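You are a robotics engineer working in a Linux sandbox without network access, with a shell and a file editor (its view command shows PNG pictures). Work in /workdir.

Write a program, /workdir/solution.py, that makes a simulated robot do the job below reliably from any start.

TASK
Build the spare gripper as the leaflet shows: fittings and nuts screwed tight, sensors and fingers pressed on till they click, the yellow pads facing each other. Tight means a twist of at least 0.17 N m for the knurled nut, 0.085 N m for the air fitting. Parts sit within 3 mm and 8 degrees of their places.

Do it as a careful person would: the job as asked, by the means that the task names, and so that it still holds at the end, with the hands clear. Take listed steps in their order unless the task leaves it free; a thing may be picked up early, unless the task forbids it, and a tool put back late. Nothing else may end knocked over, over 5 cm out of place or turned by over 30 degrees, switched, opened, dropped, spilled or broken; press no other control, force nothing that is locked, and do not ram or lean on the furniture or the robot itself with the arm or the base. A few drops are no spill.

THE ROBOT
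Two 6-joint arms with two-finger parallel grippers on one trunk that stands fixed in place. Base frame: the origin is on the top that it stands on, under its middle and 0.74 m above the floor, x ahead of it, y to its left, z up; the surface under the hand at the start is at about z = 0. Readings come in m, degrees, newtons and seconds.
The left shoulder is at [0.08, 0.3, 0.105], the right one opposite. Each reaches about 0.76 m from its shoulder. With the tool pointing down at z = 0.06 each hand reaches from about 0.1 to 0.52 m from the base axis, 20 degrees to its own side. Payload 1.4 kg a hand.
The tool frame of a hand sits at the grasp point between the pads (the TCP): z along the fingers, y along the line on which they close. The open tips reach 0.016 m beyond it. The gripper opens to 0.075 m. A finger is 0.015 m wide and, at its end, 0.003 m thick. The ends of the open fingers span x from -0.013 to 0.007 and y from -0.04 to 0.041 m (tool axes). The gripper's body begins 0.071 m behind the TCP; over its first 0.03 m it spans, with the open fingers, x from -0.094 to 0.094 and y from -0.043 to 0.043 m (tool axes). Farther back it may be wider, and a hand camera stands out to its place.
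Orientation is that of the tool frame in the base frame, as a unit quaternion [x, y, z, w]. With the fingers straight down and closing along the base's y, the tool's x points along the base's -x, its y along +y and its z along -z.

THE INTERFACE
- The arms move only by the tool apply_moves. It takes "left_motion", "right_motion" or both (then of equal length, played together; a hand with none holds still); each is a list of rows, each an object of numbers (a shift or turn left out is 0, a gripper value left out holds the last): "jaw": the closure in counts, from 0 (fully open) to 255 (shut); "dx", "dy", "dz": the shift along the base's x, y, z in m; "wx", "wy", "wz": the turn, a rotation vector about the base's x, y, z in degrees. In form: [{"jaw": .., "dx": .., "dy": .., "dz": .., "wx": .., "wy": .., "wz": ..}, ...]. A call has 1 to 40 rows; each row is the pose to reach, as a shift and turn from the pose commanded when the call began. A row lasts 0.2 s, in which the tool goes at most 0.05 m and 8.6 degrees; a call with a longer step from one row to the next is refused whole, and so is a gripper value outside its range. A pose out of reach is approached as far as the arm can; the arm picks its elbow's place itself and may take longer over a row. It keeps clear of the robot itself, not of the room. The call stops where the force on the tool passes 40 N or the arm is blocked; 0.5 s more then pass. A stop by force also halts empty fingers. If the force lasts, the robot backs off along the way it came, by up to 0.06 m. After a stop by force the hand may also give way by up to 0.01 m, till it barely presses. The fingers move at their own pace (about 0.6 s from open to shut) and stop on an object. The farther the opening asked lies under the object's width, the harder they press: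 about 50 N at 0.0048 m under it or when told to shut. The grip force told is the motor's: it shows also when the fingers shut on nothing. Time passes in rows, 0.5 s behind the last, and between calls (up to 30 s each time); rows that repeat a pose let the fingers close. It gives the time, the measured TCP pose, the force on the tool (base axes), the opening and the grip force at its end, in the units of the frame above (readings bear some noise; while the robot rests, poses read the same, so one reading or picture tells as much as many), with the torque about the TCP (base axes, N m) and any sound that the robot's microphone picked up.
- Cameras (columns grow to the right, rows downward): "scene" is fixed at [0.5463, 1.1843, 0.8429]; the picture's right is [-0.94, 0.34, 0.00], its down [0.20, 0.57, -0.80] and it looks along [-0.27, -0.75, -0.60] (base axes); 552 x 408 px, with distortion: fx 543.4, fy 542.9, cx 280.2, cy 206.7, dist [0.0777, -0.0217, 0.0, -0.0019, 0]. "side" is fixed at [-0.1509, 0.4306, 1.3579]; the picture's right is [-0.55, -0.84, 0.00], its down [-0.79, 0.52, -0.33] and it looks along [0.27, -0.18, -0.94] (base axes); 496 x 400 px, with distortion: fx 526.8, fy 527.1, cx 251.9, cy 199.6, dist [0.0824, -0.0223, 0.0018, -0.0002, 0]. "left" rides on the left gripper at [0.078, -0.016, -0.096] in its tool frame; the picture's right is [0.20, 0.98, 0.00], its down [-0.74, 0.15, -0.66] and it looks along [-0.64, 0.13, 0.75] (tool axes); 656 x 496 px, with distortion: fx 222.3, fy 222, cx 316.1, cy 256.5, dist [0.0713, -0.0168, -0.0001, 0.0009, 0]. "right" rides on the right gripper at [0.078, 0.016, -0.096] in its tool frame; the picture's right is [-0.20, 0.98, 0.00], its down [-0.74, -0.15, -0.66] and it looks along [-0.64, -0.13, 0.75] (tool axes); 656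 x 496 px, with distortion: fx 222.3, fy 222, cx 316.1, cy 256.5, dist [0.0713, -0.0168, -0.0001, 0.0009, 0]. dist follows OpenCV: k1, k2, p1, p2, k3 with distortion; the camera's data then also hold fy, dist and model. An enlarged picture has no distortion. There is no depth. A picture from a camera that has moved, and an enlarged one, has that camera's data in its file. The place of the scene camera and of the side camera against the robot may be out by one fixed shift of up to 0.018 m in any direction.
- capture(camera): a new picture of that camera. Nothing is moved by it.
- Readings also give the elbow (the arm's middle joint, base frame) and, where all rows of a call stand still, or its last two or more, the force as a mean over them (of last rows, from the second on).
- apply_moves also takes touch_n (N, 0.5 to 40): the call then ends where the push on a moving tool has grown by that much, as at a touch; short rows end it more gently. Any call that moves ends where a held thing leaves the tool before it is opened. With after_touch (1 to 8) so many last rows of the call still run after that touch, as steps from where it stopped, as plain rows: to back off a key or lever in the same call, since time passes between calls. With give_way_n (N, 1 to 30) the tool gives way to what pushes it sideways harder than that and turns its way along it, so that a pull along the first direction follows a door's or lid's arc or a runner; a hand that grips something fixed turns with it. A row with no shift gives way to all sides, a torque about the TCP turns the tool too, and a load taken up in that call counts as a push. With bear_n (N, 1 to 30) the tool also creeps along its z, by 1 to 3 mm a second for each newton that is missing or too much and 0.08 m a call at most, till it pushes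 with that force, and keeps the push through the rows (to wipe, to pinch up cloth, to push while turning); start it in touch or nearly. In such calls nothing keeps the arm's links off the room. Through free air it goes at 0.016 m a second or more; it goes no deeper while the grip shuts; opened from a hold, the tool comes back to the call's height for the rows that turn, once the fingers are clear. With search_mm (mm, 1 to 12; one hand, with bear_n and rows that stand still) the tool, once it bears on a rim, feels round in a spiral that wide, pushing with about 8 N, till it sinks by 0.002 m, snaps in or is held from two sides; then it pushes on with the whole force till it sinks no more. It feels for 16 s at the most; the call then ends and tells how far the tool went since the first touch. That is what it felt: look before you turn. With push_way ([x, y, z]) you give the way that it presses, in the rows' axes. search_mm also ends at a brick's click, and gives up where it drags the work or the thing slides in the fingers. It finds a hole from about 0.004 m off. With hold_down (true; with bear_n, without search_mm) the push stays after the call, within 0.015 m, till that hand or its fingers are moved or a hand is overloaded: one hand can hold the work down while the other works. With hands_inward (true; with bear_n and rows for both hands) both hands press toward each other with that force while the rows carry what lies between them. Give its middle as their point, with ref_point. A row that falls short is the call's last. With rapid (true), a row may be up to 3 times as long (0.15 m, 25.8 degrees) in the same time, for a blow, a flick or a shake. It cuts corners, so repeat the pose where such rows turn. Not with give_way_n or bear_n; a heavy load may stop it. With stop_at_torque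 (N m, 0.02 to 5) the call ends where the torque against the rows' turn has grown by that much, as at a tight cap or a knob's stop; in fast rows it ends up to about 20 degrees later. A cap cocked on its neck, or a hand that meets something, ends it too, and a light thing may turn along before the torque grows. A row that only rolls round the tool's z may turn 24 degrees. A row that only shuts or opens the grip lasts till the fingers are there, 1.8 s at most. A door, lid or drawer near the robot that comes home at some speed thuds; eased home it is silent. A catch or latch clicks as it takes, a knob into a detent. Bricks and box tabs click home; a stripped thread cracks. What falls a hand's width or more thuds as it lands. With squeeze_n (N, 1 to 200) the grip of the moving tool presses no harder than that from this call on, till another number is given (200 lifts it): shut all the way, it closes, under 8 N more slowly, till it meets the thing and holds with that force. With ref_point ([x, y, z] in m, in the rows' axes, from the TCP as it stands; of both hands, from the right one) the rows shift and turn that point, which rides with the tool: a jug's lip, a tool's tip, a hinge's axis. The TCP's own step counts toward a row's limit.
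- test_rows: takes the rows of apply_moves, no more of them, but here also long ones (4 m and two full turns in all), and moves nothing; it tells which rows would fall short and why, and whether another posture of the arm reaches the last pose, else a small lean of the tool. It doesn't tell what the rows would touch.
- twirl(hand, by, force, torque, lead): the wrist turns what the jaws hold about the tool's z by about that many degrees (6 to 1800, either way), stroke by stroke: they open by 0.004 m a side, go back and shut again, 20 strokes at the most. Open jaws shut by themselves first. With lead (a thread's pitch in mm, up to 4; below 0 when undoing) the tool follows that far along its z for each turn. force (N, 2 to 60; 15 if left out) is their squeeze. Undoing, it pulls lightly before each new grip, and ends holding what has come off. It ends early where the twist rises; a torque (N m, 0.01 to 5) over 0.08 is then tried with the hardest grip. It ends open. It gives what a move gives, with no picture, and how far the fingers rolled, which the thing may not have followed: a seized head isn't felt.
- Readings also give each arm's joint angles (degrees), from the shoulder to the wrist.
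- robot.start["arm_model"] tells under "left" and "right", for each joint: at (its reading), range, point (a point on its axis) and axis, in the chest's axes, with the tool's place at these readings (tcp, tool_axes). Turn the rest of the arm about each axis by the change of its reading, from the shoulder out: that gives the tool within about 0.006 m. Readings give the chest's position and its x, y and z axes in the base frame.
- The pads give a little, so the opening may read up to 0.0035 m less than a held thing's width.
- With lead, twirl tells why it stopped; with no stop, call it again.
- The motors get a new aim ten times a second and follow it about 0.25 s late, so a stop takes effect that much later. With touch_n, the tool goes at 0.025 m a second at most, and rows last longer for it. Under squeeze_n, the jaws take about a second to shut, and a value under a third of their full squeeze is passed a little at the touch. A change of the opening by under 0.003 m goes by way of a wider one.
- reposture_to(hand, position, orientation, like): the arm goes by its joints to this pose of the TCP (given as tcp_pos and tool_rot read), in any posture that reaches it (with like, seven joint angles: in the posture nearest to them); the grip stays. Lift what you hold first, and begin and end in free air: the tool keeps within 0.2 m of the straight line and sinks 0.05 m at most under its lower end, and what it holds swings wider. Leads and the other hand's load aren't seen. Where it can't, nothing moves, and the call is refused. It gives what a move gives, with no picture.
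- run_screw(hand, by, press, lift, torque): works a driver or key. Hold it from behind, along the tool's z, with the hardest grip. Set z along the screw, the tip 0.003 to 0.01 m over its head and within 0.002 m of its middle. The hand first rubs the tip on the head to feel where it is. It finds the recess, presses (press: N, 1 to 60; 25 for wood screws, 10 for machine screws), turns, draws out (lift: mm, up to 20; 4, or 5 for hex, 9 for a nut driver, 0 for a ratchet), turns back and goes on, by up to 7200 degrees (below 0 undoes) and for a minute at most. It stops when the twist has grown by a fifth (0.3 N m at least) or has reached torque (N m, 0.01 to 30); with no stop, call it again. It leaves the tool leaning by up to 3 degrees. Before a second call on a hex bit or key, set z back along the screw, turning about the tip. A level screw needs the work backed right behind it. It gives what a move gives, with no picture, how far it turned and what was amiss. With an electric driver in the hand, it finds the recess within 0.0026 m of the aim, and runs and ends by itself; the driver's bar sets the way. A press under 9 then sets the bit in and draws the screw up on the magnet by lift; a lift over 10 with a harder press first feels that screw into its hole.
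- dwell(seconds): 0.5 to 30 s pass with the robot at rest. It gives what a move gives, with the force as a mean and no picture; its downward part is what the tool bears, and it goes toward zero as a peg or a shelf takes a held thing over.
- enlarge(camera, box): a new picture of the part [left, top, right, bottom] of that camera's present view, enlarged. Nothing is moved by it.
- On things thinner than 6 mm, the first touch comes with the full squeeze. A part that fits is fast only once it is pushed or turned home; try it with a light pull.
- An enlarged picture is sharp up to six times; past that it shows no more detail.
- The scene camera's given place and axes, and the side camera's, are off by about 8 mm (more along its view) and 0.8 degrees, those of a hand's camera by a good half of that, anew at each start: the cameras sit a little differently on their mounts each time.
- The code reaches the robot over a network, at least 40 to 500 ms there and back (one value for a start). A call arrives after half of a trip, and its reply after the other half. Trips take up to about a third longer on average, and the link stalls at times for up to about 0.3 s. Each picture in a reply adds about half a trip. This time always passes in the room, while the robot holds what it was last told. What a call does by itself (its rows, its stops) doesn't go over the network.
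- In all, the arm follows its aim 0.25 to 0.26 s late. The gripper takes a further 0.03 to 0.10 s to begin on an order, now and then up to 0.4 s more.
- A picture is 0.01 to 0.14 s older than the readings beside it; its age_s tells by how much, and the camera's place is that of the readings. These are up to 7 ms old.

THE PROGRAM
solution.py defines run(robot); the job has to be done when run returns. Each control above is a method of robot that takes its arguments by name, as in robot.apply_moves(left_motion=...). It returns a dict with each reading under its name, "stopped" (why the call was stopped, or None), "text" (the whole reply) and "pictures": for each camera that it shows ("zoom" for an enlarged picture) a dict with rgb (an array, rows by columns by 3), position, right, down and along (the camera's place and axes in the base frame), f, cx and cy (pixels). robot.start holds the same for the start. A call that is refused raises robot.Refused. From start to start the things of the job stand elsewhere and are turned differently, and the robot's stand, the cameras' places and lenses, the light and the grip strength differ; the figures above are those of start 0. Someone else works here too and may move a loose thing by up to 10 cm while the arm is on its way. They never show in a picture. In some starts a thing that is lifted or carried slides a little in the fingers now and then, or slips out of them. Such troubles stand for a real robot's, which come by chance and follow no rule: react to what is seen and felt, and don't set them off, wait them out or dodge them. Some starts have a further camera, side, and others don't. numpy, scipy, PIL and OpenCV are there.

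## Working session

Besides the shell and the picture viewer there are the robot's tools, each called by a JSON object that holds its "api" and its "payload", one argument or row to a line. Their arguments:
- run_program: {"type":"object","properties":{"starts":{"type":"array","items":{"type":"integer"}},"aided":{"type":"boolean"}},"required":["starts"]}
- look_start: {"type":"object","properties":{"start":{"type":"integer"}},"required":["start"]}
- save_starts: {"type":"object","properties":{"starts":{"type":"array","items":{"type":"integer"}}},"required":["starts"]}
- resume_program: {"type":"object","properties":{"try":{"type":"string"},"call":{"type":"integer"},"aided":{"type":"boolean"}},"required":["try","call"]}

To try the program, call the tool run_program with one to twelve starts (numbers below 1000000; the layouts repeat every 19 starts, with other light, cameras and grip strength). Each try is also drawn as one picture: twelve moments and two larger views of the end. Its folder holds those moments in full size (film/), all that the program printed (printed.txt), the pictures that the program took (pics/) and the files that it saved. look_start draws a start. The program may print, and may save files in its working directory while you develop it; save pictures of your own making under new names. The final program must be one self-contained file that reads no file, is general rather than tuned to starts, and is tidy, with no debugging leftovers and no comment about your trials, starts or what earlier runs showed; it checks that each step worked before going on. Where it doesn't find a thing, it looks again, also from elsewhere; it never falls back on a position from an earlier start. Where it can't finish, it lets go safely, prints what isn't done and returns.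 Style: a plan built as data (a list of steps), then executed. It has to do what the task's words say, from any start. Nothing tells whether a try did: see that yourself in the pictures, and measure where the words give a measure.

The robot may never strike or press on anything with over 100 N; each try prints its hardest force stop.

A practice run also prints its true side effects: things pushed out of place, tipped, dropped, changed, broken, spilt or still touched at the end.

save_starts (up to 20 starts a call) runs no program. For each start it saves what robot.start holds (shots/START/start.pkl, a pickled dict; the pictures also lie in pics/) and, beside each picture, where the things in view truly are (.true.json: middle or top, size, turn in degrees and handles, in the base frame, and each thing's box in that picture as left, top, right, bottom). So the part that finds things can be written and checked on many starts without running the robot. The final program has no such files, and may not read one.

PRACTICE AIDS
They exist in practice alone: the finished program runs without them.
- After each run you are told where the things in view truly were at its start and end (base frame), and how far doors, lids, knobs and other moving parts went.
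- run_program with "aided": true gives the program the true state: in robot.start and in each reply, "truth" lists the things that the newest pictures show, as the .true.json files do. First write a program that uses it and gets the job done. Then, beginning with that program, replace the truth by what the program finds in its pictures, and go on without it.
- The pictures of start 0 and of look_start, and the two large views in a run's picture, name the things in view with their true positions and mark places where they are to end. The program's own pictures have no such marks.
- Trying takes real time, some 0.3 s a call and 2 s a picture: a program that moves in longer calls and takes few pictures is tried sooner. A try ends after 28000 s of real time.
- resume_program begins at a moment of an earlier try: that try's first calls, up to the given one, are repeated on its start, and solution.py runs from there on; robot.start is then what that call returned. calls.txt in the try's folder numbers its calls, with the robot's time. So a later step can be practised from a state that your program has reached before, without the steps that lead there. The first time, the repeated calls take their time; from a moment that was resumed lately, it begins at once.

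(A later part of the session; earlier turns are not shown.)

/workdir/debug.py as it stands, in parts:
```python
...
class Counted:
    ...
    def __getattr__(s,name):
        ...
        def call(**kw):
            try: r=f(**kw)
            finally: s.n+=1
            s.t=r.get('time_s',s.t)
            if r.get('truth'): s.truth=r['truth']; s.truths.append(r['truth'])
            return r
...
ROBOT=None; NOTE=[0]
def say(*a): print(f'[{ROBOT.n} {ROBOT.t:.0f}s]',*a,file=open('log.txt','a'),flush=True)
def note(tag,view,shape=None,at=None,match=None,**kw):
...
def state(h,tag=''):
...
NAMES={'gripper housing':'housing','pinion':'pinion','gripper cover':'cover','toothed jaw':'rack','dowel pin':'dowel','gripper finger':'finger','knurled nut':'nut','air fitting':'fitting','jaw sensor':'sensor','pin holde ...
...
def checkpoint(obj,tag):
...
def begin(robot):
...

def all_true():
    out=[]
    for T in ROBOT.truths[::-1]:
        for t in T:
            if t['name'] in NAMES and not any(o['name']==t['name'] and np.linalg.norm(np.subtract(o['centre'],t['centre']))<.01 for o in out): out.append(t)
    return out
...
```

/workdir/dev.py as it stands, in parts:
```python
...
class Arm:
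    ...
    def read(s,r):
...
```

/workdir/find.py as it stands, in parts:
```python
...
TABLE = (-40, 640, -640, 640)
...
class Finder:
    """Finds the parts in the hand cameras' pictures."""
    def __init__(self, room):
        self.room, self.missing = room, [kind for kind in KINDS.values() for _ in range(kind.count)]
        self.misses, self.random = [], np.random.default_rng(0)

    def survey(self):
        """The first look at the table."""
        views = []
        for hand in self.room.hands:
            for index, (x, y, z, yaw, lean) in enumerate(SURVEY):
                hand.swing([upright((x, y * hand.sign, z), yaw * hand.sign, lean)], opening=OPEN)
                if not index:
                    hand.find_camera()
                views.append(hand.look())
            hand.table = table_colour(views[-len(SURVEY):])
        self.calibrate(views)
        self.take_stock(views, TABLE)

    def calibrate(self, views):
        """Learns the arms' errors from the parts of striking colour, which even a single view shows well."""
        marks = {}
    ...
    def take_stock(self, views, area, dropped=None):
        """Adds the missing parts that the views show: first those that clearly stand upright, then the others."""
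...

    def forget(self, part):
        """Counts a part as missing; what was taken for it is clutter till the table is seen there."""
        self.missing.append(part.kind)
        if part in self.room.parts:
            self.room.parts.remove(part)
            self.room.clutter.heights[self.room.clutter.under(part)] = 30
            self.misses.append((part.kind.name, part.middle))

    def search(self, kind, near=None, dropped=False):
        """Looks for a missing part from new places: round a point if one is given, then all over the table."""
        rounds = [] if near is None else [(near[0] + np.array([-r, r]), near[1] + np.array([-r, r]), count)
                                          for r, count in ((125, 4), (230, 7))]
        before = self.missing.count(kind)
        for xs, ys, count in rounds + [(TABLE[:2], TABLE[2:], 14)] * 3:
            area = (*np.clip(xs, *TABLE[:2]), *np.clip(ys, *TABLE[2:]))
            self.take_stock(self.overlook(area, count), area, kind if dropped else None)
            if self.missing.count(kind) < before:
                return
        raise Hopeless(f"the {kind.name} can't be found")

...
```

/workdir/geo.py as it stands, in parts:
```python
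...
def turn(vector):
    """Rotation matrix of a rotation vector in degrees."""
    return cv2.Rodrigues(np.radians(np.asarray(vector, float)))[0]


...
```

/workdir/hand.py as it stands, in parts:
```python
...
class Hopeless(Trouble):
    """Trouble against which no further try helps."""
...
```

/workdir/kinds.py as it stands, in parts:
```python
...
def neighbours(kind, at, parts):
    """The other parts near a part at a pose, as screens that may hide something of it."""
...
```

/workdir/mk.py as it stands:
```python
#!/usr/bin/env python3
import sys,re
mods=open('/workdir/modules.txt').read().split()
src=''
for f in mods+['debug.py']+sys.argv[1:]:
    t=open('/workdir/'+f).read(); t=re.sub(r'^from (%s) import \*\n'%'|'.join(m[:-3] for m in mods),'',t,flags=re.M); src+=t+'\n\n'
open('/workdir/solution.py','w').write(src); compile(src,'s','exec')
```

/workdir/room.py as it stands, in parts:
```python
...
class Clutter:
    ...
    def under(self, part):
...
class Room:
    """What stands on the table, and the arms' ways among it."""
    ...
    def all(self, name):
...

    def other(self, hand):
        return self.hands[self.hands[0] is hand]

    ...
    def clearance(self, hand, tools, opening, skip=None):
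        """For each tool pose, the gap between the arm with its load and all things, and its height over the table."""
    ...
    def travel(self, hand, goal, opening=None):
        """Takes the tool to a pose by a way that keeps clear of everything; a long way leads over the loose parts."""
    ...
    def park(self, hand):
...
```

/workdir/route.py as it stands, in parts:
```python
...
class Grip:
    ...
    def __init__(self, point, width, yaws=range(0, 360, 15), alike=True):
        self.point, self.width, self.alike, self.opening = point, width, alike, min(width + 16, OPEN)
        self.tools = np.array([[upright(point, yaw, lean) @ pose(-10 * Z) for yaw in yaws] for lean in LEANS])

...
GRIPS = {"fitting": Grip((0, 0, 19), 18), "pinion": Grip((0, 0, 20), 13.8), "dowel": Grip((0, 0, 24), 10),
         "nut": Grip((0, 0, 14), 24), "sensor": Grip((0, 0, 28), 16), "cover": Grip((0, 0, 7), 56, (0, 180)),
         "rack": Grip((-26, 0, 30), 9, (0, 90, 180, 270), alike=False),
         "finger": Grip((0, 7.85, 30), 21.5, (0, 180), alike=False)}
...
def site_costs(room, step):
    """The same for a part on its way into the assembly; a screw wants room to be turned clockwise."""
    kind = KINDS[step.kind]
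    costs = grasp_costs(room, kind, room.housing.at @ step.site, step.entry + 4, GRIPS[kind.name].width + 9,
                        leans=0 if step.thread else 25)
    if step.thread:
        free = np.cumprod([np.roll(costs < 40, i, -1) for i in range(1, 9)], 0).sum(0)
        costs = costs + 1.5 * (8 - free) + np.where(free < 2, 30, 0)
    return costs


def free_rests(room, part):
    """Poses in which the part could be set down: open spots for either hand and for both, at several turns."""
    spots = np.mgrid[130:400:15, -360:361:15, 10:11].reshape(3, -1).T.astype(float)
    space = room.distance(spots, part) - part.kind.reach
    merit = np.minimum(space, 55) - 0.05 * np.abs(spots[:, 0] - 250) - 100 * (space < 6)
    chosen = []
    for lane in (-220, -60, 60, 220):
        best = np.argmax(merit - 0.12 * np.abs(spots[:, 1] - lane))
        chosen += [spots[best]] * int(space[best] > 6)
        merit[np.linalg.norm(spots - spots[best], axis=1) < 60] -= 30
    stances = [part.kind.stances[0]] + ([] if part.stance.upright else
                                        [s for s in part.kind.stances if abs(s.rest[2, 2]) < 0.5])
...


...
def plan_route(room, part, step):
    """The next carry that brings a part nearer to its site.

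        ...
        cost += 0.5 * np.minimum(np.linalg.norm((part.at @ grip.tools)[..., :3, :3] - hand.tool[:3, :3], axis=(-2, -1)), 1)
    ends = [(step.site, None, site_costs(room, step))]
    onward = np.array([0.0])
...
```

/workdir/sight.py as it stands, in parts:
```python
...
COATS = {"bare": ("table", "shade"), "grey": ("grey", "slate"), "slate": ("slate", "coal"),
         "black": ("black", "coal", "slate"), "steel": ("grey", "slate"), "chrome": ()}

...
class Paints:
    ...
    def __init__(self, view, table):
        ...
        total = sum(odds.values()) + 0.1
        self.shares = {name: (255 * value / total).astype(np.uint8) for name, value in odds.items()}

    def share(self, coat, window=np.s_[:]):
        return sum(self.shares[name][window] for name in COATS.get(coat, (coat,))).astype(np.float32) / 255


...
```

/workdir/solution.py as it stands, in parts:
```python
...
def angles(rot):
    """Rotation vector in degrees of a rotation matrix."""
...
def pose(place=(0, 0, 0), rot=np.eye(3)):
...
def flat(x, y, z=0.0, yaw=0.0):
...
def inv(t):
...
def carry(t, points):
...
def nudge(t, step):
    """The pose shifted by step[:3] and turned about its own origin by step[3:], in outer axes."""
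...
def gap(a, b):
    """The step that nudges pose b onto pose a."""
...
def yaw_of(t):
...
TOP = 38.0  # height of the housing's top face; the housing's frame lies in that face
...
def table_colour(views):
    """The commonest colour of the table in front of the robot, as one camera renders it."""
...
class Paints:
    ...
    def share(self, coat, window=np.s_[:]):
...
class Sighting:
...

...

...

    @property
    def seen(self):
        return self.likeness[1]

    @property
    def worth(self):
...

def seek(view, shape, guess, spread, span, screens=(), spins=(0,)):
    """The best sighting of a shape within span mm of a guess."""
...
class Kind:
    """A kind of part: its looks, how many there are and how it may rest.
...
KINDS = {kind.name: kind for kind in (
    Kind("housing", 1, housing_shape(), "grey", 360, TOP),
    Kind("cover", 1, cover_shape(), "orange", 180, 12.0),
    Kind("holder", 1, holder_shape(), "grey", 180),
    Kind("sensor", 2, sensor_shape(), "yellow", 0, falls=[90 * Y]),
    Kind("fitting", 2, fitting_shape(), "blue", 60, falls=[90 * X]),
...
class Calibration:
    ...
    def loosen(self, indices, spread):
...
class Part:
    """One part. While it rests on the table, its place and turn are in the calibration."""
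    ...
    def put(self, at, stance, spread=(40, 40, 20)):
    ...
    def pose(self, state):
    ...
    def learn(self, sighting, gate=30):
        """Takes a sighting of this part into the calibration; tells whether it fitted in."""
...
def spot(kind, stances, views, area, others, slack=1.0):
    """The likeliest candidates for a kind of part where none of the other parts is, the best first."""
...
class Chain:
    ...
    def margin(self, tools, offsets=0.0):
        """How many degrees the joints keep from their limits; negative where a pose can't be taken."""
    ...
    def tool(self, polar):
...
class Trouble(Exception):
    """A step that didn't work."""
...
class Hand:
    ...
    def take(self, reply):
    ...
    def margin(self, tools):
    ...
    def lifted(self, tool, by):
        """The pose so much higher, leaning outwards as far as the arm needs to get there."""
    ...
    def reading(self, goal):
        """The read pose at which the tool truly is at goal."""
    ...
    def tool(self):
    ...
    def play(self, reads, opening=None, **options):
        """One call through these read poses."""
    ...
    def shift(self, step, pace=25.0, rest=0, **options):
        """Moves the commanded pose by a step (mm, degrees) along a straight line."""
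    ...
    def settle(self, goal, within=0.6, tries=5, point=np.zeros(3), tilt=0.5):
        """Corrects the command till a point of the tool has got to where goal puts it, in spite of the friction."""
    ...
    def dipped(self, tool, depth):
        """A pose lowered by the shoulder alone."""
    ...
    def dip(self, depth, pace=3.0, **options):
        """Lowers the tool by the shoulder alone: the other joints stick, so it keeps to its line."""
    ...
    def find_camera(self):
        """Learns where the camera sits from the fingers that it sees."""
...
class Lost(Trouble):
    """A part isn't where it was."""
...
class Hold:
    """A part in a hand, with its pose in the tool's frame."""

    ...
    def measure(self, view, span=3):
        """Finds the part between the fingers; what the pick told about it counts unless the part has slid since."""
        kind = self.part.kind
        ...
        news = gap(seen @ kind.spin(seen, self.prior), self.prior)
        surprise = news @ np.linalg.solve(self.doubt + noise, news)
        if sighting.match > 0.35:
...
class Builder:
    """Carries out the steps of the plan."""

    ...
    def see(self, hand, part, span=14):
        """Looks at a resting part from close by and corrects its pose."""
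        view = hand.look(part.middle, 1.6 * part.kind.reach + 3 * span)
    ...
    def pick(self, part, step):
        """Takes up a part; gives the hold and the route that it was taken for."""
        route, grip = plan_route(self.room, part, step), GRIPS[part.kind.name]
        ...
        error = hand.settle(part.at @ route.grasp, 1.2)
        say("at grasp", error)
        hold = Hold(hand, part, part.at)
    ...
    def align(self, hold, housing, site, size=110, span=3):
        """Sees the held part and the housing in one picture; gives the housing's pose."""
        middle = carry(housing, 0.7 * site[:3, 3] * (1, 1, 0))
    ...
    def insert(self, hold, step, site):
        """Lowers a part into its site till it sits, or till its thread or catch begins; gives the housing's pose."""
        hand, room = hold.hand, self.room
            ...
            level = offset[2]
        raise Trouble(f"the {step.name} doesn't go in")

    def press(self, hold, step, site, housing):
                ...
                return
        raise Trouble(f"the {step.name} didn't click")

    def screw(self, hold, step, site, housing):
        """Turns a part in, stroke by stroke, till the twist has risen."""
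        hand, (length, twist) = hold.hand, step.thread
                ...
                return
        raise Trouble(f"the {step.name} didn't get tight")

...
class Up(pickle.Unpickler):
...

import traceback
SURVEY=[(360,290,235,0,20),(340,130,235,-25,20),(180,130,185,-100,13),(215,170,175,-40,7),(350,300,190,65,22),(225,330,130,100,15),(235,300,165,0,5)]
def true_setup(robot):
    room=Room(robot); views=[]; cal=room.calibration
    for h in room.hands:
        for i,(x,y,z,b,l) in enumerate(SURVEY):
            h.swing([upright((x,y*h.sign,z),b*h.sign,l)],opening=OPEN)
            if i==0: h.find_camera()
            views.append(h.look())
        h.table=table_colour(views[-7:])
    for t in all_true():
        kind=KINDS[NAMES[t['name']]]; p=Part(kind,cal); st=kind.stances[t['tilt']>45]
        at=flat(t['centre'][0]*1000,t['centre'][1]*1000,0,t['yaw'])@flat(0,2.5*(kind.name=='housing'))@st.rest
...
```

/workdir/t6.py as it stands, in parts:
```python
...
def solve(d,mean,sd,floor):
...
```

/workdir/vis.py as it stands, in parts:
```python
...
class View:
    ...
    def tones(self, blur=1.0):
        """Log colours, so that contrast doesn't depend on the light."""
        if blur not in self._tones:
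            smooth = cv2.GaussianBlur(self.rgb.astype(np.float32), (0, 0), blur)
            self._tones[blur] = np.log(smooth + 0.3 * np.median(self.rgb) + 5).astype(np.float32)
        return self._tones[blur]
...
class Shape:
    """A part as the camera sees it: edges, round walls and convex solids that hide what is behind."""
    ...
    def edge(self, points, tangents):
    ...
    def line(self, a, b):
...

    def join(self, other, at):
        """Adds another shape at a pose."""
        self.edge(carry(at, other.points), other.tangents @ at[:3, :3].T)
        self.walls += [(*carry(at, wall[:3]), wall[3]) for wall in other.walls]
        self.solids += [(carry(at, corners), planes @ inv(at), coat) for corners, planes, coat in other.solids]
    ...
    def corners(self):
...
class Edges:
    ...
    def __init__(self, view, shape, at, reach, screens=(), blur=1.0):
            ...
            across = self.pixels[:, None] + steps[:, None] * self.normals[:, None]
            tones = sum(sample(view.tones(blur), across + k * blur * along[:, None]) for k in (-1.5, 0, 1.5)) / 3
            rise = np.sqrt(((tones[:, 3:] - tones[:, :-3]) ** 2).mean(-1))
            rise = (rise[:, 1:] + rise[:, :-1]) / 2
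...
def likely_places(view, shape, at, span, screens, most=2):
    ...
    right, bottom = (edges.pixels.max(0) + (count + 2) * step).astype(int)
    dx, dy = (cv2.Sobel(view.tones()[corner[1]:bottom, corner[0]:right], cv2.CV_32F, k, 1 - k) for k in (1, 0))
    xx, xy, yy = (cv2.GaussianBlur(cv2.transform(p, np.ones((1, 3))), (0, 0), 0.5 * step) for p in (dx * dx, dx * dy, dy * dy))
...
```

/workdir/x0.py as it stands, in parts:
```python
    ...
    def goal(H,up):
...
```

```bash
cd /workdir && python3 - <<'EOF'
s=open('find.py').read()
s=s.replace("self.misses, self.random = [], np.random.default_rng(0)","self.misses, self.clues, self.random = [], [], np.random.default_rng(0)")
s=s.replace('''        self.take_stock(views, TABLE)

''','''        self.take_stock(views, TABLE)
        self.missing = [kind for kind in self.missing if kind.name != "holder"]

''',1)
a=s.index('    def forget(self'); b=s.index('    def search(self')
s=s[:a]+'''    def forget(self, part, place):
        """Counts a part as missing near a place; what was taken for it is clutter till the table is seen there."""
        self.missing.append(part.kind)
        self.clues.append((part.kind, place, part not in self.room.parts))
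        if part in self.room.parts:
            self.room.parts.remove(part)
            self.room.clutter.heights[self.room.clutter.under(part)] = 30
            self.misses.append((part.kind.name, part.middle))

    def require(self, *names):
        """Makes sure that the lost parts are found again, and that a part of each of these kinds is known."""
        while self.clues:
            if self.clues[0][0] in self.missing:
                self.search(*self.clues[0])
            self.clues.pop(0)
        for name in names:
            if not self.room.all(name):
                self.search(next(kind for kind in self.missing if kind.name == name))

'''+s[b:]
open('find.py','w').write(s)

s=open('route.py').read()
s=s.replace('''        self.tools = np.array(''','''        self.yaws = np.array(yaws)
        self.tools = np.array(''')
s=s.replace("room.housing.at @ step.site","room.all(\"housing\")[0].at @ step.site") if False else s
s=s.replace('''    ends = [(step.site, None''','''    if part.stance.upright and part.kind.period:
        here[..., grip.yaws % min(part.kind.period, 90) > 0] = np.inf
    ends = [(step.site, None''')
s=s.replace("stances = [part.kind.stances[0]] + (","stances = [min((s for s in part.kind.stances if s.upright), key=lambda s: s.rest[2, 3])] + (")
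open('route.py','w').write(s)

s=open('room.py').read()
s=s.replace('''    def other(self, hand):''','''    @property
    def housing(self):
        return self.all("housing")[0]

    def other(self, hand):''')
open('room.py','w').write(s)
EOF
cat > plan.py <<'EOF'
from route import *

# site: the part's pose in the housing. entry: how far above that it first meets the assembly.
# thread: how it is screwed in, or None. click: whether it is pressed on till it clicks.
Step = namedtuple("Step", "name kind site entry thread click", defaults=(None, False))
Thread = namedtuple("Thread", "length pitch twist")
FITTING, NUT = Thread(4.0, 1.337, 0.085), Thread(7.0, 1.25, 0.17)
HALF_TURN = flat(0, 0, 0, 180)
PLAN = [
    Step("first air fitting", "fitting", flat(25, -53.9, -8), 8.2, FITTING),
    Step("second air fitting", "fitting", flat(-25, -53.9, -8), 8.2, FITTING),
    Step("pinion", "pinion", flat(0, 0, -12), 19),
    Step("first toothed jaw", "rack", flat(-10, -17.2, -12), 12),
    Step("second toothed jaw", "rack", HALF_TURN @ flat(-10, -17.2, -12), 12),
    Step("first dowel pin", "dowel", flat(71.15, -18, -12), 12),
    Step("second dowel pin", "dowel", flat(-71.15, 18, -12), 12),
    Step("cover", "cover", flat(0, 0, 0), 24),
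    Step("first knurled nut", "nut", flat(71.2, 14.1, 8), 13.4, NUT),
    Step("second knurled nut", "nut", flat(-71.2, -14.1, 8), 13.4, NUT),
    Step("first sensor", "sensor", flat(25, 52.2, -18), 18.1, click=True),
    Step("second sensor", "sensor", flat(-25, 52.2, -18), 18.1, click=True),
    Step("first finger", "finger", flat(-34.8, -7.9, 9.5), 14.5, click=True),
    Step("second finger", "finger", HALF_TURN @ flat(-34.8, -7.9, 9.5), 14.5, click=True),
]
EOF
cat > work.py <<'EOF'
from plan import *

RESTING = (4, 4, 1.5, 0.5, 0.5, 10)  # how far a resting part's pose may be off, in mm and degrees


class Hold:
    """A part in a hand, with its pose in the tool's frame."""

    def __init__(self, hand, part, at):
        """Shuts the fingers on a part that is at a pose."""
        self.hand, self.part, self.grip = hand, part, GRIPS[part.kind.name]
        self.grasp = inv(hand.tool) @ at
        self.grasp[1, 3] -= carry(self.grasp, self.grip.point)[1]
        up = hand.tool[2, :3]
        self.prior, self.doubt = self.grasp, np.diag([0.3, 0.3, 0.3, 0.8, 1.0, 1.5]) ** 2
        self.doubt[:3, :3] += 2.0 ** 2 * np.outer(np.cross(Y, up), np.cross(Y, up)) + 0.5 ** 2 * np.outer(up, up)
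        opening = hand.width
        hand.grip(0)
        if abs(hand.width + 1 - self.grip.width) > 4.5:
            state(hand, "missed")
            hand.grip(opening)
            raise Trouble(f"the fingers have missed the {part.kind.name}")
        hand.hold = self

    @property
    def at(self):
        return self.hand.tool @ self.grasp

    @property
    def balls(self):
        points = np.r_[self.part.shape.corners()[::2], self.part.shape.points[::12]]
        return np.c_[carry(self.grasp, points), np.zeros(len(points))]

    def tool_for(self, at):
        return at @ inv(self.grasp)

    def look(self):
        self.measure(self.hand.look(carry(self.at, self.part.kind.middle), 2.2 * self.part.kind.reach), 6)

    def measure(self, view, span=3):
        """Finds the part between the fingers; what the pick told about it counts unless the part has slid since."""
        kind = self.part.kind
        sighting = seek(view, kind.shape, view.tool @ self.grasp, (2, 2, 2, 3, 3, 8), span, by="match")
        note("held", view, kind.shape, sighting.at, sighting.match)
        seen, axes = inv(view.tool) @ sighting.at, np.kron(np.eye(2), view.tool[:3, :3].T)
        ray = seen[:3, 3] - self.hand.mount()[:3, 3]
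        noise = 9 * axes @ sighting.noise @ axes.T + np.diag([0.1, 0.1, 0.1, 0.3, 0.3, 0.3]) ** 2
        noise[:3, :3] += np.outer(ray, ray) * (0.2 / kind.reach) ** 2
        news = gap(seen @ kind.spin(seen, self.prior), self.prior)
        surprise = news @ np.linalg.solve(self.doubt + noise, news)
        if sighting.match > 0.35:
            slid = np.diag([4, 0.3, 4, 1, 8, 2]) ** 2
            doubt = self.doubt + slid * (surprise > 30)
            self.grasp = nudge(self.prior, doubt @ np.linalg.solve(doubt + noise, news))
        say("held", round(sighting.match, 2), "news", news, "surprise", round(surprise, 1), "taken", gap(self.grasp, self.prior))


class Builder:
    """Carries out the steps of the plan."""

    def __init__(self, robot):
        self.room = Room(robot)
        self.finder = Finder(self.room)
        self.part = None  # the present step's part, once it is in the housing
        self.height = 0.0  # how far that part still stands above its site
        self.before = None  # the assembly without that part

    def see(self, hand, part, span, spins=(0,), least=0.42):
        """Looks at a resting part from close by and corrects its pose."""
        view = hand.look(part.middle, 1.6 * part.kind.reach + 3 * span)
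        sighting = seek(view, part.shape, part.at, RESTING, span, neighbours(part.kind, part.at, self.room.parts), spins)
        note("see", view, part.shape, sighting.at, sighting.match)
        say("see", part.kind.name, gap(sighting.at, part.at), round(sighting.match, 2), round(sighting.worth, 2))
        if sighting.worth < least:
            raise Lost(part)
        part.put(pose(part.at[:3, 3], sighting.at[:3, :3]), part.stance, (5, 5, 20))
        part.learn(sighting, np.inf)

    def see_housing(self, hand, guess, site, size, span, stir=1.5):
        """The housing's pose as this hand's camera sees it now, and the view; stir is how far it may have been pushed."""
        housing = self.room.housing
        view = hand.look(carry(guess, 0.7 * site[:3, 3] * (1, 1, 0)), size)
        screens = [(hand.hold.part.shape, hand.hold.at, 1.5)] if hand.hold else []
        sighting = seek(view, housing.shape, guess, (3, 3, 3, 1, 1, 3), span, screens, by="match")
        if sighting.match < 0.45:
            sighting = seek(view, housing.shape, guess, (3, 3, 3, 1, 1, 3), 14, screens, (0, -6, 6, -12, 12), "match")
        note("housing", view, housing.shape, sighting.at, sighting.match)
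        say("housing", gap(sighting.at, guess), round(sighting.match, 2))
        if sighting.match < 0.35:
            raise Lost(housing)
        self.room.calibration.loosen(housing.slot, stir)
        housing.learn(sighting, np.inf)
        return view.pose @ sighting.relative, view

    def pick(self, part, step):
        """Takes up a part; gives the hold and the route that it was taken for."""
        room, grip = self.room, GRIPS[part.kind.name]
        spins = {60: (-20, 0, 20), 360: (0, -25, 25, 180)}.get(part.kind.period, (0,)) if part.stance.upright else (0,)
        route = plan_route(room, part, step)
        for _ in range(4):
            hand, grasp = route.hand, part.at @ route.grasp
            if np.isinf(route.cost):
                raise Lost(part)
            room.park(room.other(hand))
            room.travel(hand, hand.lifted(grasp, 45), grip.opening)
            self.see(hand, part, 14, spins)
            route = plan_route(room, part, step)
            if route.hand is hand and np.abs(gap(part.at @ route.grasp, grasp)).max() < 16 and route.cost < np.inf:
                break
        else:
            raise Lost(part)
        say("route", hand.side, round(route.cost, 1), "lean", round(np.degrees(np.arccos(-route.grasp[2, 2]))), route.stance and route.goal[:3, 3])
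        hand.line(hand.lifted(part.at @ route.grasp, 28))
        hand.settle(hand.lifted(part.at @ route.grasp, 28), 2.0, 2)
        hand.line(part.at @ route.grasp, pace=12)
        self.see(hand, part, 5, least=0.3)
        error = hand.settle(part.at @ route.grasp, 1.2)
        say("at grasp", error, true_gap(part))
        hold = Hold(hand, part, part.at)
        state(hand, "gripped")
        room.parts.remove(part)
        hand.shift(Z * 10, pace=8)
        hand.line(hand.lifted(hand.tool, 22))
        hold.look()
        return hold, route

    def set_down(self, hold, goal, stance):
        hand, part = hold.hand, hold.part
        self.room.travel(hand, hand.lifted(hold.tool_for(goal), 25))
        hold.look()
        hand.line(pose(Z * 5) @ hold.tool_for(goal))
        hand.settle(pose(Z * 4) @ hold.tool_for(goal), 2.0, 2, tilt=1.0)
        hand.shift(-Z * 9, pace=3, rest=1)
        say("set down", gap(hold.at, goal))
        part.put(hold.at @ part.kind.spin(hold.at, goal), stance, (3, 3, 10))
        self.room.parts.append(part)
        self.let_go(hand, hold.grip.opening)

    def put_aside(self, hold):
        """Sets a held part down on the nearest free spot."""
        hand = hold.hand
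        options = [(at @ hold.part.kind.spin(at, hold.at), stance) for at, stance in free_rests(self.room, hold.part)]
        tools = np.array([hold.tool_for(at) for at, _ in options])
        hand.hold = None
        clear, height = self.room.clearance(hand, tools, hold.grip.opening)
        hand.hold = hold
        costs = (np.linalg.norm(tools[:, :3, 3] - hand.tool[:3, 3], axis=1) + 20 * (12 - np.nan_to_num(clear)).clip(0)
                 + 1000 * (hand.margin(tools) < 1) + 1000 * (height < 0))
        self.set_down(hold, *options[costs.argmin()])

    def let_go(self, hand, opening):
        hand.line(hand.tool)
        hand.grip(opening)
        hand.shift(Z * 12, pace=8)
        hand.line(hand.lifted(hand.tool, 30))

    def align(self, hold, housing, site, size=110, span=3):
        """Sees the held part and the housing in one picture; gives the housing's pose."""
        housing, view = self.see_housing(hold.hand, housing, site, size, span)
        hold.measure(view)
        return housing

    def insert(self, hold, step, site):
        """Lowers a part into its site till it sits, or till its thread or catch begins; gives the housing's pose."""
        hand, room = hold.hand, self.room
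        housing, rest = room.housing.at, step.thread.length if step.thread else 4.0 * step.click

        def above(height, aside=(0, 0)):
            return hold.tool_for(housing @ pose((*aside, height)) @ site)

        room.travel(hand, hand.lifted(above(step.entry), 22))
        housing = self.align(hold, room.housing.at, site, 170, 12)
        hand.line(hand.lifted(above(step.entry), 9))
        level, point, hand.heard = step.entry, hold.grasp[:3, 3], ""
        tilt = 0.5 if hold.part.kind.reach < 30 else 0.8 if hold.part.kind.reach < 60 else 1.3
        for attempt in range(12):
            hand.line(above(level + 3), pace=5)
            hand.settle(above(level + 3), 1.0, 3, point, tilt)
            housing = self.align(hold, housing, site, 110 + 70 * (tilt > 1))
            aside = 0.35 * attempt ** 0.5 * np.array([np.cos(2.4 * attempt), np.sin(2.4 * attempt)]) * (attempt > 1)
            error = hand.settle(hand.dipped(above(level, aside), -2), 0.6, 6, point, tilt)
            hand.dip(9 - error[2])
            landed = gap(inv(housing) @ hold.at, site)
            if rest + 1.5 < landed[2] < level - 2:
                hand.line(above(rest - 5), pace=3, rest=1)
            offset = gap(inv(housing) @ hold.at, site)
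            say("try", attempt, "settled", error, "landed", landed, "end", offset, "f", hand.force, hand.heard)
            if offset[2] < rest + 1.8 or "snap" in hand.heard:
                self.seat(hold.part, step, rest)
                return housing
            level = offset[2]
        raise Trouble(f"the {step.name} doesn't go in")

    def seat(self, part, step, height):
        """Takes a part into the assembly's shape."""
        housing = self.room.housing
        self.part, self.height, self.before = part, height, housing.kind
        shape = Shape().join(housing.shape, pose()).join(part.shape, step.site, edges=part.kind.period != 60)
        housing.kind = Kind("housing", 1, shape, "grey", 360, [TOP])

    def regrip(self, step):
        """Takes hold again of the part in the housing; gives the hold and the housing's pose."""
        room, grip = self.room, GRIPS[step.kind]
        costs = site_costs(room, step)
        side, lean, yaw = np.unravel_index(costs.argmin(), costs.shape)
        hand, site = room.hands[side], pose(Z * self.height) @ step.site
        grasp = grip.tools[lean, yaw]
        room.park(room.other(hand))
        room.travel(hand, hand.lifted(room.housing.at @ site @ grasp, 45), grip.width + 9)
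        housing = room.housing.at
        for rise in (28, 0):
            housing, _ = self.see_housing(hand, housing, site, 150, 10)
            hand.line(hand.lifted(housing @ site @ grasp, rise), pace=10)
            hand.settle(hand.lifted(housing @ site @ grasp, rise), 1.0, 3)
        return Hold(hand, self.part, housing @ site), housing

    def press(self, hold, step, housing):
        hand = hold.hand
        for force in (8, 12, 16, 22):
            if "snap" in hand.heard:
                break
            hand.play([hand.aim] * 8, bear_n=force, push_way=[0, 0, -1])
            say("press", force, gap(inv(housing) @ hold.at, step.site), hand.force, hand.heard)
        if "snap" not in hand.heard:
            raise Trouble(f"the {step.name} didn't click")
        self.height = 0.0
        return housing

    def screw(self, hold, step, housing):
        """Turns a part in, stroke by stroke, till the twist has risen."""
        hand, thread = hold.hand, step.thread
        opening, turned = hold.grip.width + 9, 0

        def on_axis(turn_by=0):
            """Where the part is by the housing's pose, turned as the hand is and by so much more."""
            return housing @ pose(Z * self.height) @ step.site @ flat(0, 0, 0, yaw_of(inv(housing) @ hold.at) + turn_by)

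        for stroke in range(40):
            if stroke:
                hand.grip(opening)
                housing, _ = self.see_housing(hand, housing, step.site, 150, 5, 3.0)
                back = self.stroke_room(hand, hold.tool_for(on_axis()), opening, on_axis()[:3, 3])[0]
                at = on_axis(back // 60 * 60 if hold.part.kind.period and back > 60 else back)
                self.spin(hand, hold.tool_for(on_axis()), at[:3, 3], yaw_of(inv(hold.at) @ at) % 360, 15)
                housing, _ = self.see_housing(hand, housing, step.site, 150, 5, 0.2)
                at[:3, 3] = on_axis()[:3, 3]
                hand.settle(hold.tool_for(at), 0.8, 3)
                say("regrip", gap(hold.at, at))
                Hold(hand, hold.part, at)
            forth = self.stroke_room(hand, hold.tool_for(on_axis()), opening, on_axis()[:3, 3])[1]
            start = hand.tool
            self.spin(hand, start, hold.at[:3, 3], -forth, 12, 1.5 + forth / 360 * thread.pitch, stop_at_torque=thread.twist * 1.4)
            done = -angles(hand.tool @ inv(start))[2] % 360
            turned += done
            self.height = max(self.height - done / 360 * thread.pitch, 0)
            say("stroke", stroke, forth, round(turned), round(self.height, 1), gap(inv(housing) @ hold.at, step.site), hand.force, hand.torque, hand.stopped, hand.heard, truth_of(step))
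            if hand.stopped:
                self.height = 0.0
                return housing
        raise Trouble(f"the {step.name} didn't get tight")

    def stroke_room(self, hand, tool, opening, centre):
        """How far the empty hand can turn from a pose about an upright axis: against the clock and with it."""
        tools = np.array([flat(*centre, angle) @ pose(-centre) @ tool for angle in np.arange(-180, 181, 5)])
        hold, hand.hold = hand.hold, None
        free = (hand.margin(tools) > 1) & (self.room.clearance(hand, tools, opening)[0] > 1.0)
        hand.hold = hold
        return [5 * int(np.cumprod(way).sum()) for way in (free[37:], free[35::-1])]

    def spin(self, hand, start, centre, by, pace, sink=0.0, **options):
        count = int(abs(by) / pace + 0.999) or 1
        trim = gap(hand.aim, hand.read) * (1, 1, 0, 1, 1, 0) * 0.5
        tools = [flat(*centre - Z * sink * share, by * share) @ pose(-centre) @ start for share in np.arange(1, count + 1) / count]
        hand.play([nudge(hand.reading(tool), trim) for tool in tools + tools[-1:]], rapid=True, **options)
        self.room.calibration.loosen(hand.share[:6], 0.08)

    def check(self, hand, step, housing):
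        """Sees whether the part sits in its site."""
        housing, view = self.see_housing(hand, housing, step.site, 150 + 50 * (step.kind in ("cover", "finger")), 8, 3.0)
        kind, site = self.part.kind, housing @ step.site
        sighting = seek(view, kind.shape, site, (2, 2, 3, 2, 2, 6), 3, [(self.before.shape, housing, -0.6)],
                        (-20, 0, 20) if kind.period == 60 else (0,), "match")
        note("check", view, kind.shape, sighting.at, sighting.match)
        say("CHECK", step.kind, gap(inv(housing) @ sighting.at @ kind.spin(sighting.at, site), step.site), round(sighting.match, 2), round(sighting.worth, 2), truth_of(step))

    def mount(self, step):
        """Brings a part to its site, by way of the table where one carry can't do it, and fastens it there."""
        room = self.room
        self.finder.require("housing", *([] if self.part or any(hand.hold for hand in room.hands) else [step.kind]))
        for hand in room.hands:
            if hand.hold:
                self.put_aside(hand.hold)
        if self.part:
            hold, housing = self.regrip(step)
        else:
            part = min(room.all(step.kind), key=lambda part: plan_route(room, part, step).cost - 100 * min(part.worth, 0.58))
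            for _ in range(5):
                hold, route = self.pick(part, step)
                if route.stance is None:
                    break
                self.set_down(hold, route.goal, route.stance)
            else:
                raise Trouble(f"the {step.name} can't be brought to the housing")
            housing = self.insert(hold, step, route.goal)
        if step.thread:
            housing = self.screw(hold, step, housing)
        if step.click:
            housing = self.press(hold, step, housing)
        self.let_go(hold.hand, hold.grip.width + 9)
        self.check(hold.hand, step, housing)

    def back_off(self):
        """Takes the hands up and away from whatever they were working on."""
        for hand in self.room.hands:
            if hand.hold and self.part:
                self.let_go(hand, hand.hold.grip.width + 9)
            elif hand.tool[2, 3] < 130:
                hand.line(hand.lifted(hand.tool, 35), pace=12)

    def carry_out(self, step):
        """Does one step, starting over from where things are after any trouble."""
        self.part = None
        for attempt in range(10):
            try:
                if attempt:
                    self.back_off()
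                return self.mount(step)
            except Hopeless:
                raise
            except Trouble as trouble:
                print(f"{step.name}: {trouble}")
                say("TROUBLE", trouble, traceback.format_exc()[-500:].replace("\n", " "))
                if isinstance(trouble, (Lost, Dropped)) and trouble.part is not self.part:
                    self.finder.forget(trouble.part, trouble.place)
        raise Hopeless(f"the {step.name} went wrong too often")
EOF
python3 - <<'EOF'
s=open('/workdir/vis.py').read()
s=s.replace('''    def join(self, other, at):
        """Adds another shape at a pose."""
        self.edge(carry(at, other.points), other.tangents @ at[:3, :3].T)
''','''    def join(self, other, at, edges=True):
        """Adds another shape at a pose."""
        if edges:
            self.edge(carry(at, other.points), other.tangents @ at[:3, :3].T)
''')
open('/workdir/vis.py','w').write(s)
s=open('/workdir/debug.py').read()
a=s.index('def all_true():')
s=s[:a]+'''import traceback
def P_(t): return flat(t['centre'][0]*1000,t['centre'][1]*1000,t['foot_top_z'][0]*1000,t['yaw'])
def true_gap(part):
    T=[t for tr in ROBOT.truths[-1:]+ROBOT.truths[:1] for t in tr if NAMES.get(t['name'])==part.kind.name]
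    if not T: return ''
    t=min(T,key=lambda t:np.linalg.norm(np.multiply(t['centre'],1000)-part.middle)); return f"true {(np.multiply(t['centre'],1000)-part.middle)[:2].round(1)} yaw {t['yaw']} tilt {t['tilt']}"
def truth_of(step):
    T=ROBOT.truth or []; H=[t for t in T if t['name']=='gripper housing']; M=[t for t in T if NAMES.get(t['name'])==step.kind]
    if not H or not M: return ''
    Hh=P_(H[0])@flat(0,2.5,TOP); t=min(M,key=lambda t:np.linalg.norm((inv(Hh)@P_(t))[:3,3]-step.site[:3,3])); r=inv(Hh)@P_(t)
    return f"TRUE {(r[:3,3]-step.site[:3,3]).round(1)} yaw {yaw_of(inv(step.site)@r):.0f} tilt {t['tilt']} H {H[0]['centre'][:2]} {H[0]['yaw']}"
'''
open('/workdir/debug.py','w').write(s)
EOF
cat > x5.py <<'EOF'
def steps(B,which):
    for i in which:
        step=PLAN[i]; checkpoint(B,str(i)); say('=====',step.name,f'cpu {time.process_time():.0f}')
        try: B.carry_out(step)
        except Exception as e:
            say('FAILED',traceback.format_exc()[-900:]); print('failed',step.name,e); return
    for h in B.room.hands: B.room.park(h)
    say('DONE',f'cpu {time.process_time():.0f}'); print('done')
def run(robot):
    robot=begin(robot); B=Builder(robot); B.finder.survey(); steps(B,range(14))
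EOF
./mk.py x5.py && python3 -c "
import runpy; g=runpy.run_path('solution.py'); print('ok')"; python3 -m pyflakes solution.py 2>/dev/null | head
```

```text
ok
```

```bash
cd /workdir && cat > off.py <<'EOF'
# offline: exec the built solution in this namespace
import os; os.environ['OMP_NUM_THREADS']='1'
exec(compile(open('/workdir/solution.py').read(),'solution.py','exec'),globals())
import glob
class _R: n=0; t=0; truth=None; truths=[[]]
ROBOT=_R(); QUIET=[True]
def say(*a):
    if not QUIET[0]: print(*a)
def note(*a,**k): pass
class Pk2(Pk):
    def persistent_id(s,o):
        if type(o).__name__=='Replay': return ('robot',)
        if isinstance(o,type) and globals().get(o.__name__) is o and o.__module__=='off': return ('cls',o.__name__)
        return super().persistent_id(o)
def load(path): return Up(open(path,'rb')).load()
def unpack(r): return {**r,'pictures':{k:{**p,'rgb':cv2.imdecode(p['png'],1)} for k,p in r['pictures'].items()}}
class Replay:
    def __init__(s,i):
        d=pickle.load(open(sorted(glob.glob(f'/workdir/runs/*_start{i}/survey.pkl'))[-1],'rb')); s.start=unpack(d['start']); s.log=d['log']; s.i=0
    def __getattr__(s,name):
        def call(**kw):
            n,k,r=s.log[s.i]; s.i+=1; assert n==name,(n,name); return unpack(r)
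        return call
def surveyed(i):
    R=Replay(i); B=Builder(R); views=[]
    for h in B.room.hands:
        for j in range(7):
            while R.log[R.i][0]=='apply_moves' and (j or R.log[R.i+1][0]=='apply_moves' and R.log[R.i+2][0]=='apply_moves'): h.take(R.apply_moves())
            if j==0:
                if R.log[R.i+1][0]=='apply_moves': h.take(R.apply_moves())
                h.aim=h.read; h.find_camera()
            views.append(h.look())
        h.table=table_colour(views[-7:]); h.reply=None
    B.finder.calibrate(views); B.finder.take_stock(views,TABLE); return B
EOF
cat > t30.py <<'EOF'
from off import *
for i in map(int,sys.argv[1:]): Pk2(open(f'v/B{i}.pk','wb')).dump(surveyed(i))
EOF
cat > t31.py <<'EOF'
from off import *
for i in map(int,sys.argv[1:]):
    B=load(f'v/B{i}.pk'); room=B.room; out=[]; t=time.time()
    for step in PLAN:
        P=room.all(step.kind)
        if not P: out.append(step.kind[:3]+'?'); part=Part(KINDS[step.kind],room.calibration)
        else:
            r,part=min(((plan_route(room,p,step),p) for p in P),key=lambda x:x[0].cost); room.parts.remove(part)
            out.append(f"{step.kind[:3]}{r.cost:.0f}"+('r' if r.stance else '')+(f'[{site_costs(room,step).min():.0f}]' if r.cost>30 else ''))
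        B.seat(part,step,0)
    print(i,f'{time.time()-t:.0f}s',*out,flush=True)
EOF
(python3 t30.py 0 1 2 3 4 5 6 7 8 9 && python3 t31.py 0 1 2 3 4 5 6 7 8 9 > v/o1.txt 2>&1) & (python3 t30.py 10 11 12 13 14 15 16 17 18 && python3 t31.py 10 11 12 13 14 15 16 17 18 > v/o2.txt 2>&1); wait; cat v/o1.txt v/o2.txt
```

```text
0 6s fit5 fit38r[5] pin4 rac1 rac2 dow4 dow10 cov12 nut3 nut3 sen6 sen7 fin3 fin3
1 8s fit30r[5] fit30r[5] pin9 rac3 rac27r dow4 dow12 cov12 nut3 nut46[45] sen6 sen7 fin8 fin6
2 7s fit6 fit6 pin3 rac2 rac3 dow5 dow57[4] cov11 nut6 nut38r[2] sen6 sen6 fin3 fin5
3 6s fit5 fit9 pin5 rac1 rac14 dow4 dow? cov21 nut3 nut3 sen6 sen7 fin2 fin31r[4]
4 6s fit5 fit6 pin4 rac1 rac13 dow4 dow4 cov15 nut2 nut3 sen6 sen6 fin7 fin30r[3]
5 5s fit7 fit30r[5] pin4 rac2 rac2 dow4 dow? cov12 nut3 nut27r sen7 sen9 fin3 fin3
6 7s fit5 fit54r[5] pin4 rac1 rac27r dow4 dow4 cov37r[10] nut3 nut2 sen7 sen8 fin2 fin26
7 5s fit5 fit17 pin4 rac2 rac? dow4 dow7 cov11 nut3 nut3 sen6 sen12 fin3 fin4
8 4s fit5 fit5 pin6 rac1 rac2 dow4 dow8 cov12 nut3 nut3 sen6 sen6 fin3 fin3
9 5s fit16 fit30r pin15 rac2 rac9 dow6 dow30r[4] cov12 nut8 nut28r sen8 sen8 fin2 fin3
10 6s fit5 fit5 pin6 rac1 rac? dow5 dow18 cov11 nut3 nut8 sen19 sen21 fin4 fin33r[1]
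11 6s fit5 fit6 pin5 rac2 rac1 dow4 dow18 cov11 nut3 nut27r sen7 sen17 fin3 fin8
12 6s fit5 fit37r[5] pin4 rac2 rac1 dow10 dow19 cov11 nut3 nut3 sen6 sen7 fin2 fin18
13 5s fit5 fit7 pin4 rac2 rac1 dow4 dow6 cov11 nut12 nut11 sen10 sen14 fin16 fin?
14 6s fit5 fit5 pin5 rac1 rac1 dow5 dow8 cov12 nut2 nut3 sen6 sen31r[6] fin3 fin?
15 6s fit14 fit6 pin7 rac1 rac2 dow10 dow6 cov12 nut27r nut4 sen7 sen7 fin4 fin8
16 6s fit5 fit7 pin9 rac1 rac1 dow4 dow10 cov12 nut4 nut27r sen7 sen14 fin3 fin2
17 9s fit6 fit31r[5] pin4 rac1 rac4 dow4 dow4 cov12 nut2 nut30r sen6 sen17 fin5 fin78r[2]
18 6s fit30r[5] fit30r[5] pin12 rac1 rac1 dow10 dow21 cov11 nut3 nut28r sen6 sen7 fin3 fin5
```

```bash
cd /workdir && free -m; cat /sys/fs/cgroup/memory.max 2>/dev/null; df -h /workdir | tail -1; cat > t32.py <<'EOF'
from off import *
import resource
rss=lambda:resource.getrusage(resource.RUSAGE_SELF).ru_maxrss//1024
print(rss()); import cProfile,pstats; p=cProfile.Profile(); p.enable(); B=surveyed(3); p.disable(); print(rss()); pstats.Stats(p).sort_stats('tottime').print_stats(14)
EOF
python3 t32.py | cut -c1-150
```

```text
               total        used        free      shared  buff/cache   available
Mem:            3987         331        3385          13         491        3655
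Swap:              0           0           0
/dev/vda        252G  2.7G   79G   4% /
90
284
         4324439 function calls (4299489 primitive calls) in 39.722 seconds

   Ordered by: internal time
   List reduced from 477 to 14 due to restriction <14>

   ncalls  tottime  percall  cumtime  percall filename:lineno(function)
   283045    4.578    0.000    4.578    0.000 {method 'reduce' of 'numpy.ufunc' objects}
      602    2.397    0.004    2.397    0.004 {warpPerspective}
    44914    2.329    0.000    2.928    0.000 solution.py:83(project)
    13768    2.155    0.000    5.619    0.000 {built-in method builtins.sum}
     6228    2.109    0.000    4.088    0.001 solution.py:216(hides)
       84    2.078    0.025    7.220    0.086 solution.py:535(overlay)
     8690    2.032    0.000    2.032    0.000 {remap}
    46223    1.921    0.000    1.921    0.000 {Rodrigues}
     2697    1.479    0.001   11.289    0.004 solution.py:232(__init__)
    11436    1.132    0.000    1.589    0.000 solution.py:269(pull)
    10780    0.857    0.000    2.924    0.000 solution.py:253(<genexpr>)
    69656    0.770    0.000    0.800    0.000 solution.py:42(carry)
     1415    0.651    0.000   14.958    0.011 solution.py:280(fit)
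       84    0.602    0.007   10.641    0.127 solution.py:581(sweep)
```

```bash
cd /workdir && python3 - <<'EOF'
s=open('vis.py').read()
s=s.replace('''        """Log colours, so that contrast doesn't depend on the light."""''','''        """Log colours in thousandths, so that contrast doesn't depend on the light."""''')
s=s.replace("self._tones[blur] = np.log(smooth + 0.3 * np.median(self.rgb) + 5).astype(np.float32)","self._tones[blur] = (1000 * np.log(smooth + 0.3 * np.median(self.rgb[::4, ::4]) + 5)).astype(np.int16)")
s=s.replace("for k in (-1.5, 0, 1.5)) / 3\n","for k in (-1.5, 0, 1.5)) / np.float32(3000)\n")
s=s.replace("cv2.CV_32F, k, 1 - k) for k in (1, 0))","cv2.CV_32F, k, 1 - k, scale=0.001)\n              for k in (1, 0))")
open('vis.py','w').write(s)
s=open('sight.py').read()
s=s.replace('''        self.shares = {name: (255 * value / total).astype(np.uint8) for name, value in odds.items()}
''','''        self.shares = {coat: (255 * sum(odds[name] for name in names) / total).astype(np.uint8) for coat, names in COATS.items()}
        self.shares["steel"] = self.shares["grey"]
''')
s=s.replace('''        return sum(self.shares[name][window] for name in COATS.get(coat, (coat,))).astype(np.float32) / 255''','''        return self.shares[coat][window].astype(np.float32) / 255''')
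s=s.replace('''"black": ("black", "coal", "slate"), "steel": ("grey", "slate"), "chrome": ()}''','''"black": ("black", "coal", "slate"), **{name: (name,) for name in ("orange", "yellow", "brass", "blue")}}''')
open('sight.py','w').write(s)
s=open('geo.py').read()
s=s.replace('''    return cv2.Rodrigues(np.radians(np.asarray(vector, float)))[0]''','''    return cv2.Rodrigues(np.radians(np.asarray(vector, float)))[0]''')
open('geo.py','w').write(s)
s=open('debug.py').read()
s=s.replace("s.truths.append(r['truth'])","s.truths[1:]=[r['truth']]")
open('debug.py','w').write(s)
EOF
./mk.py x5.py; python3 t32.py | head -3
```

```text
90
243
         4297914 function calls (4272931 primitive calls) in 46.241 seconds
```

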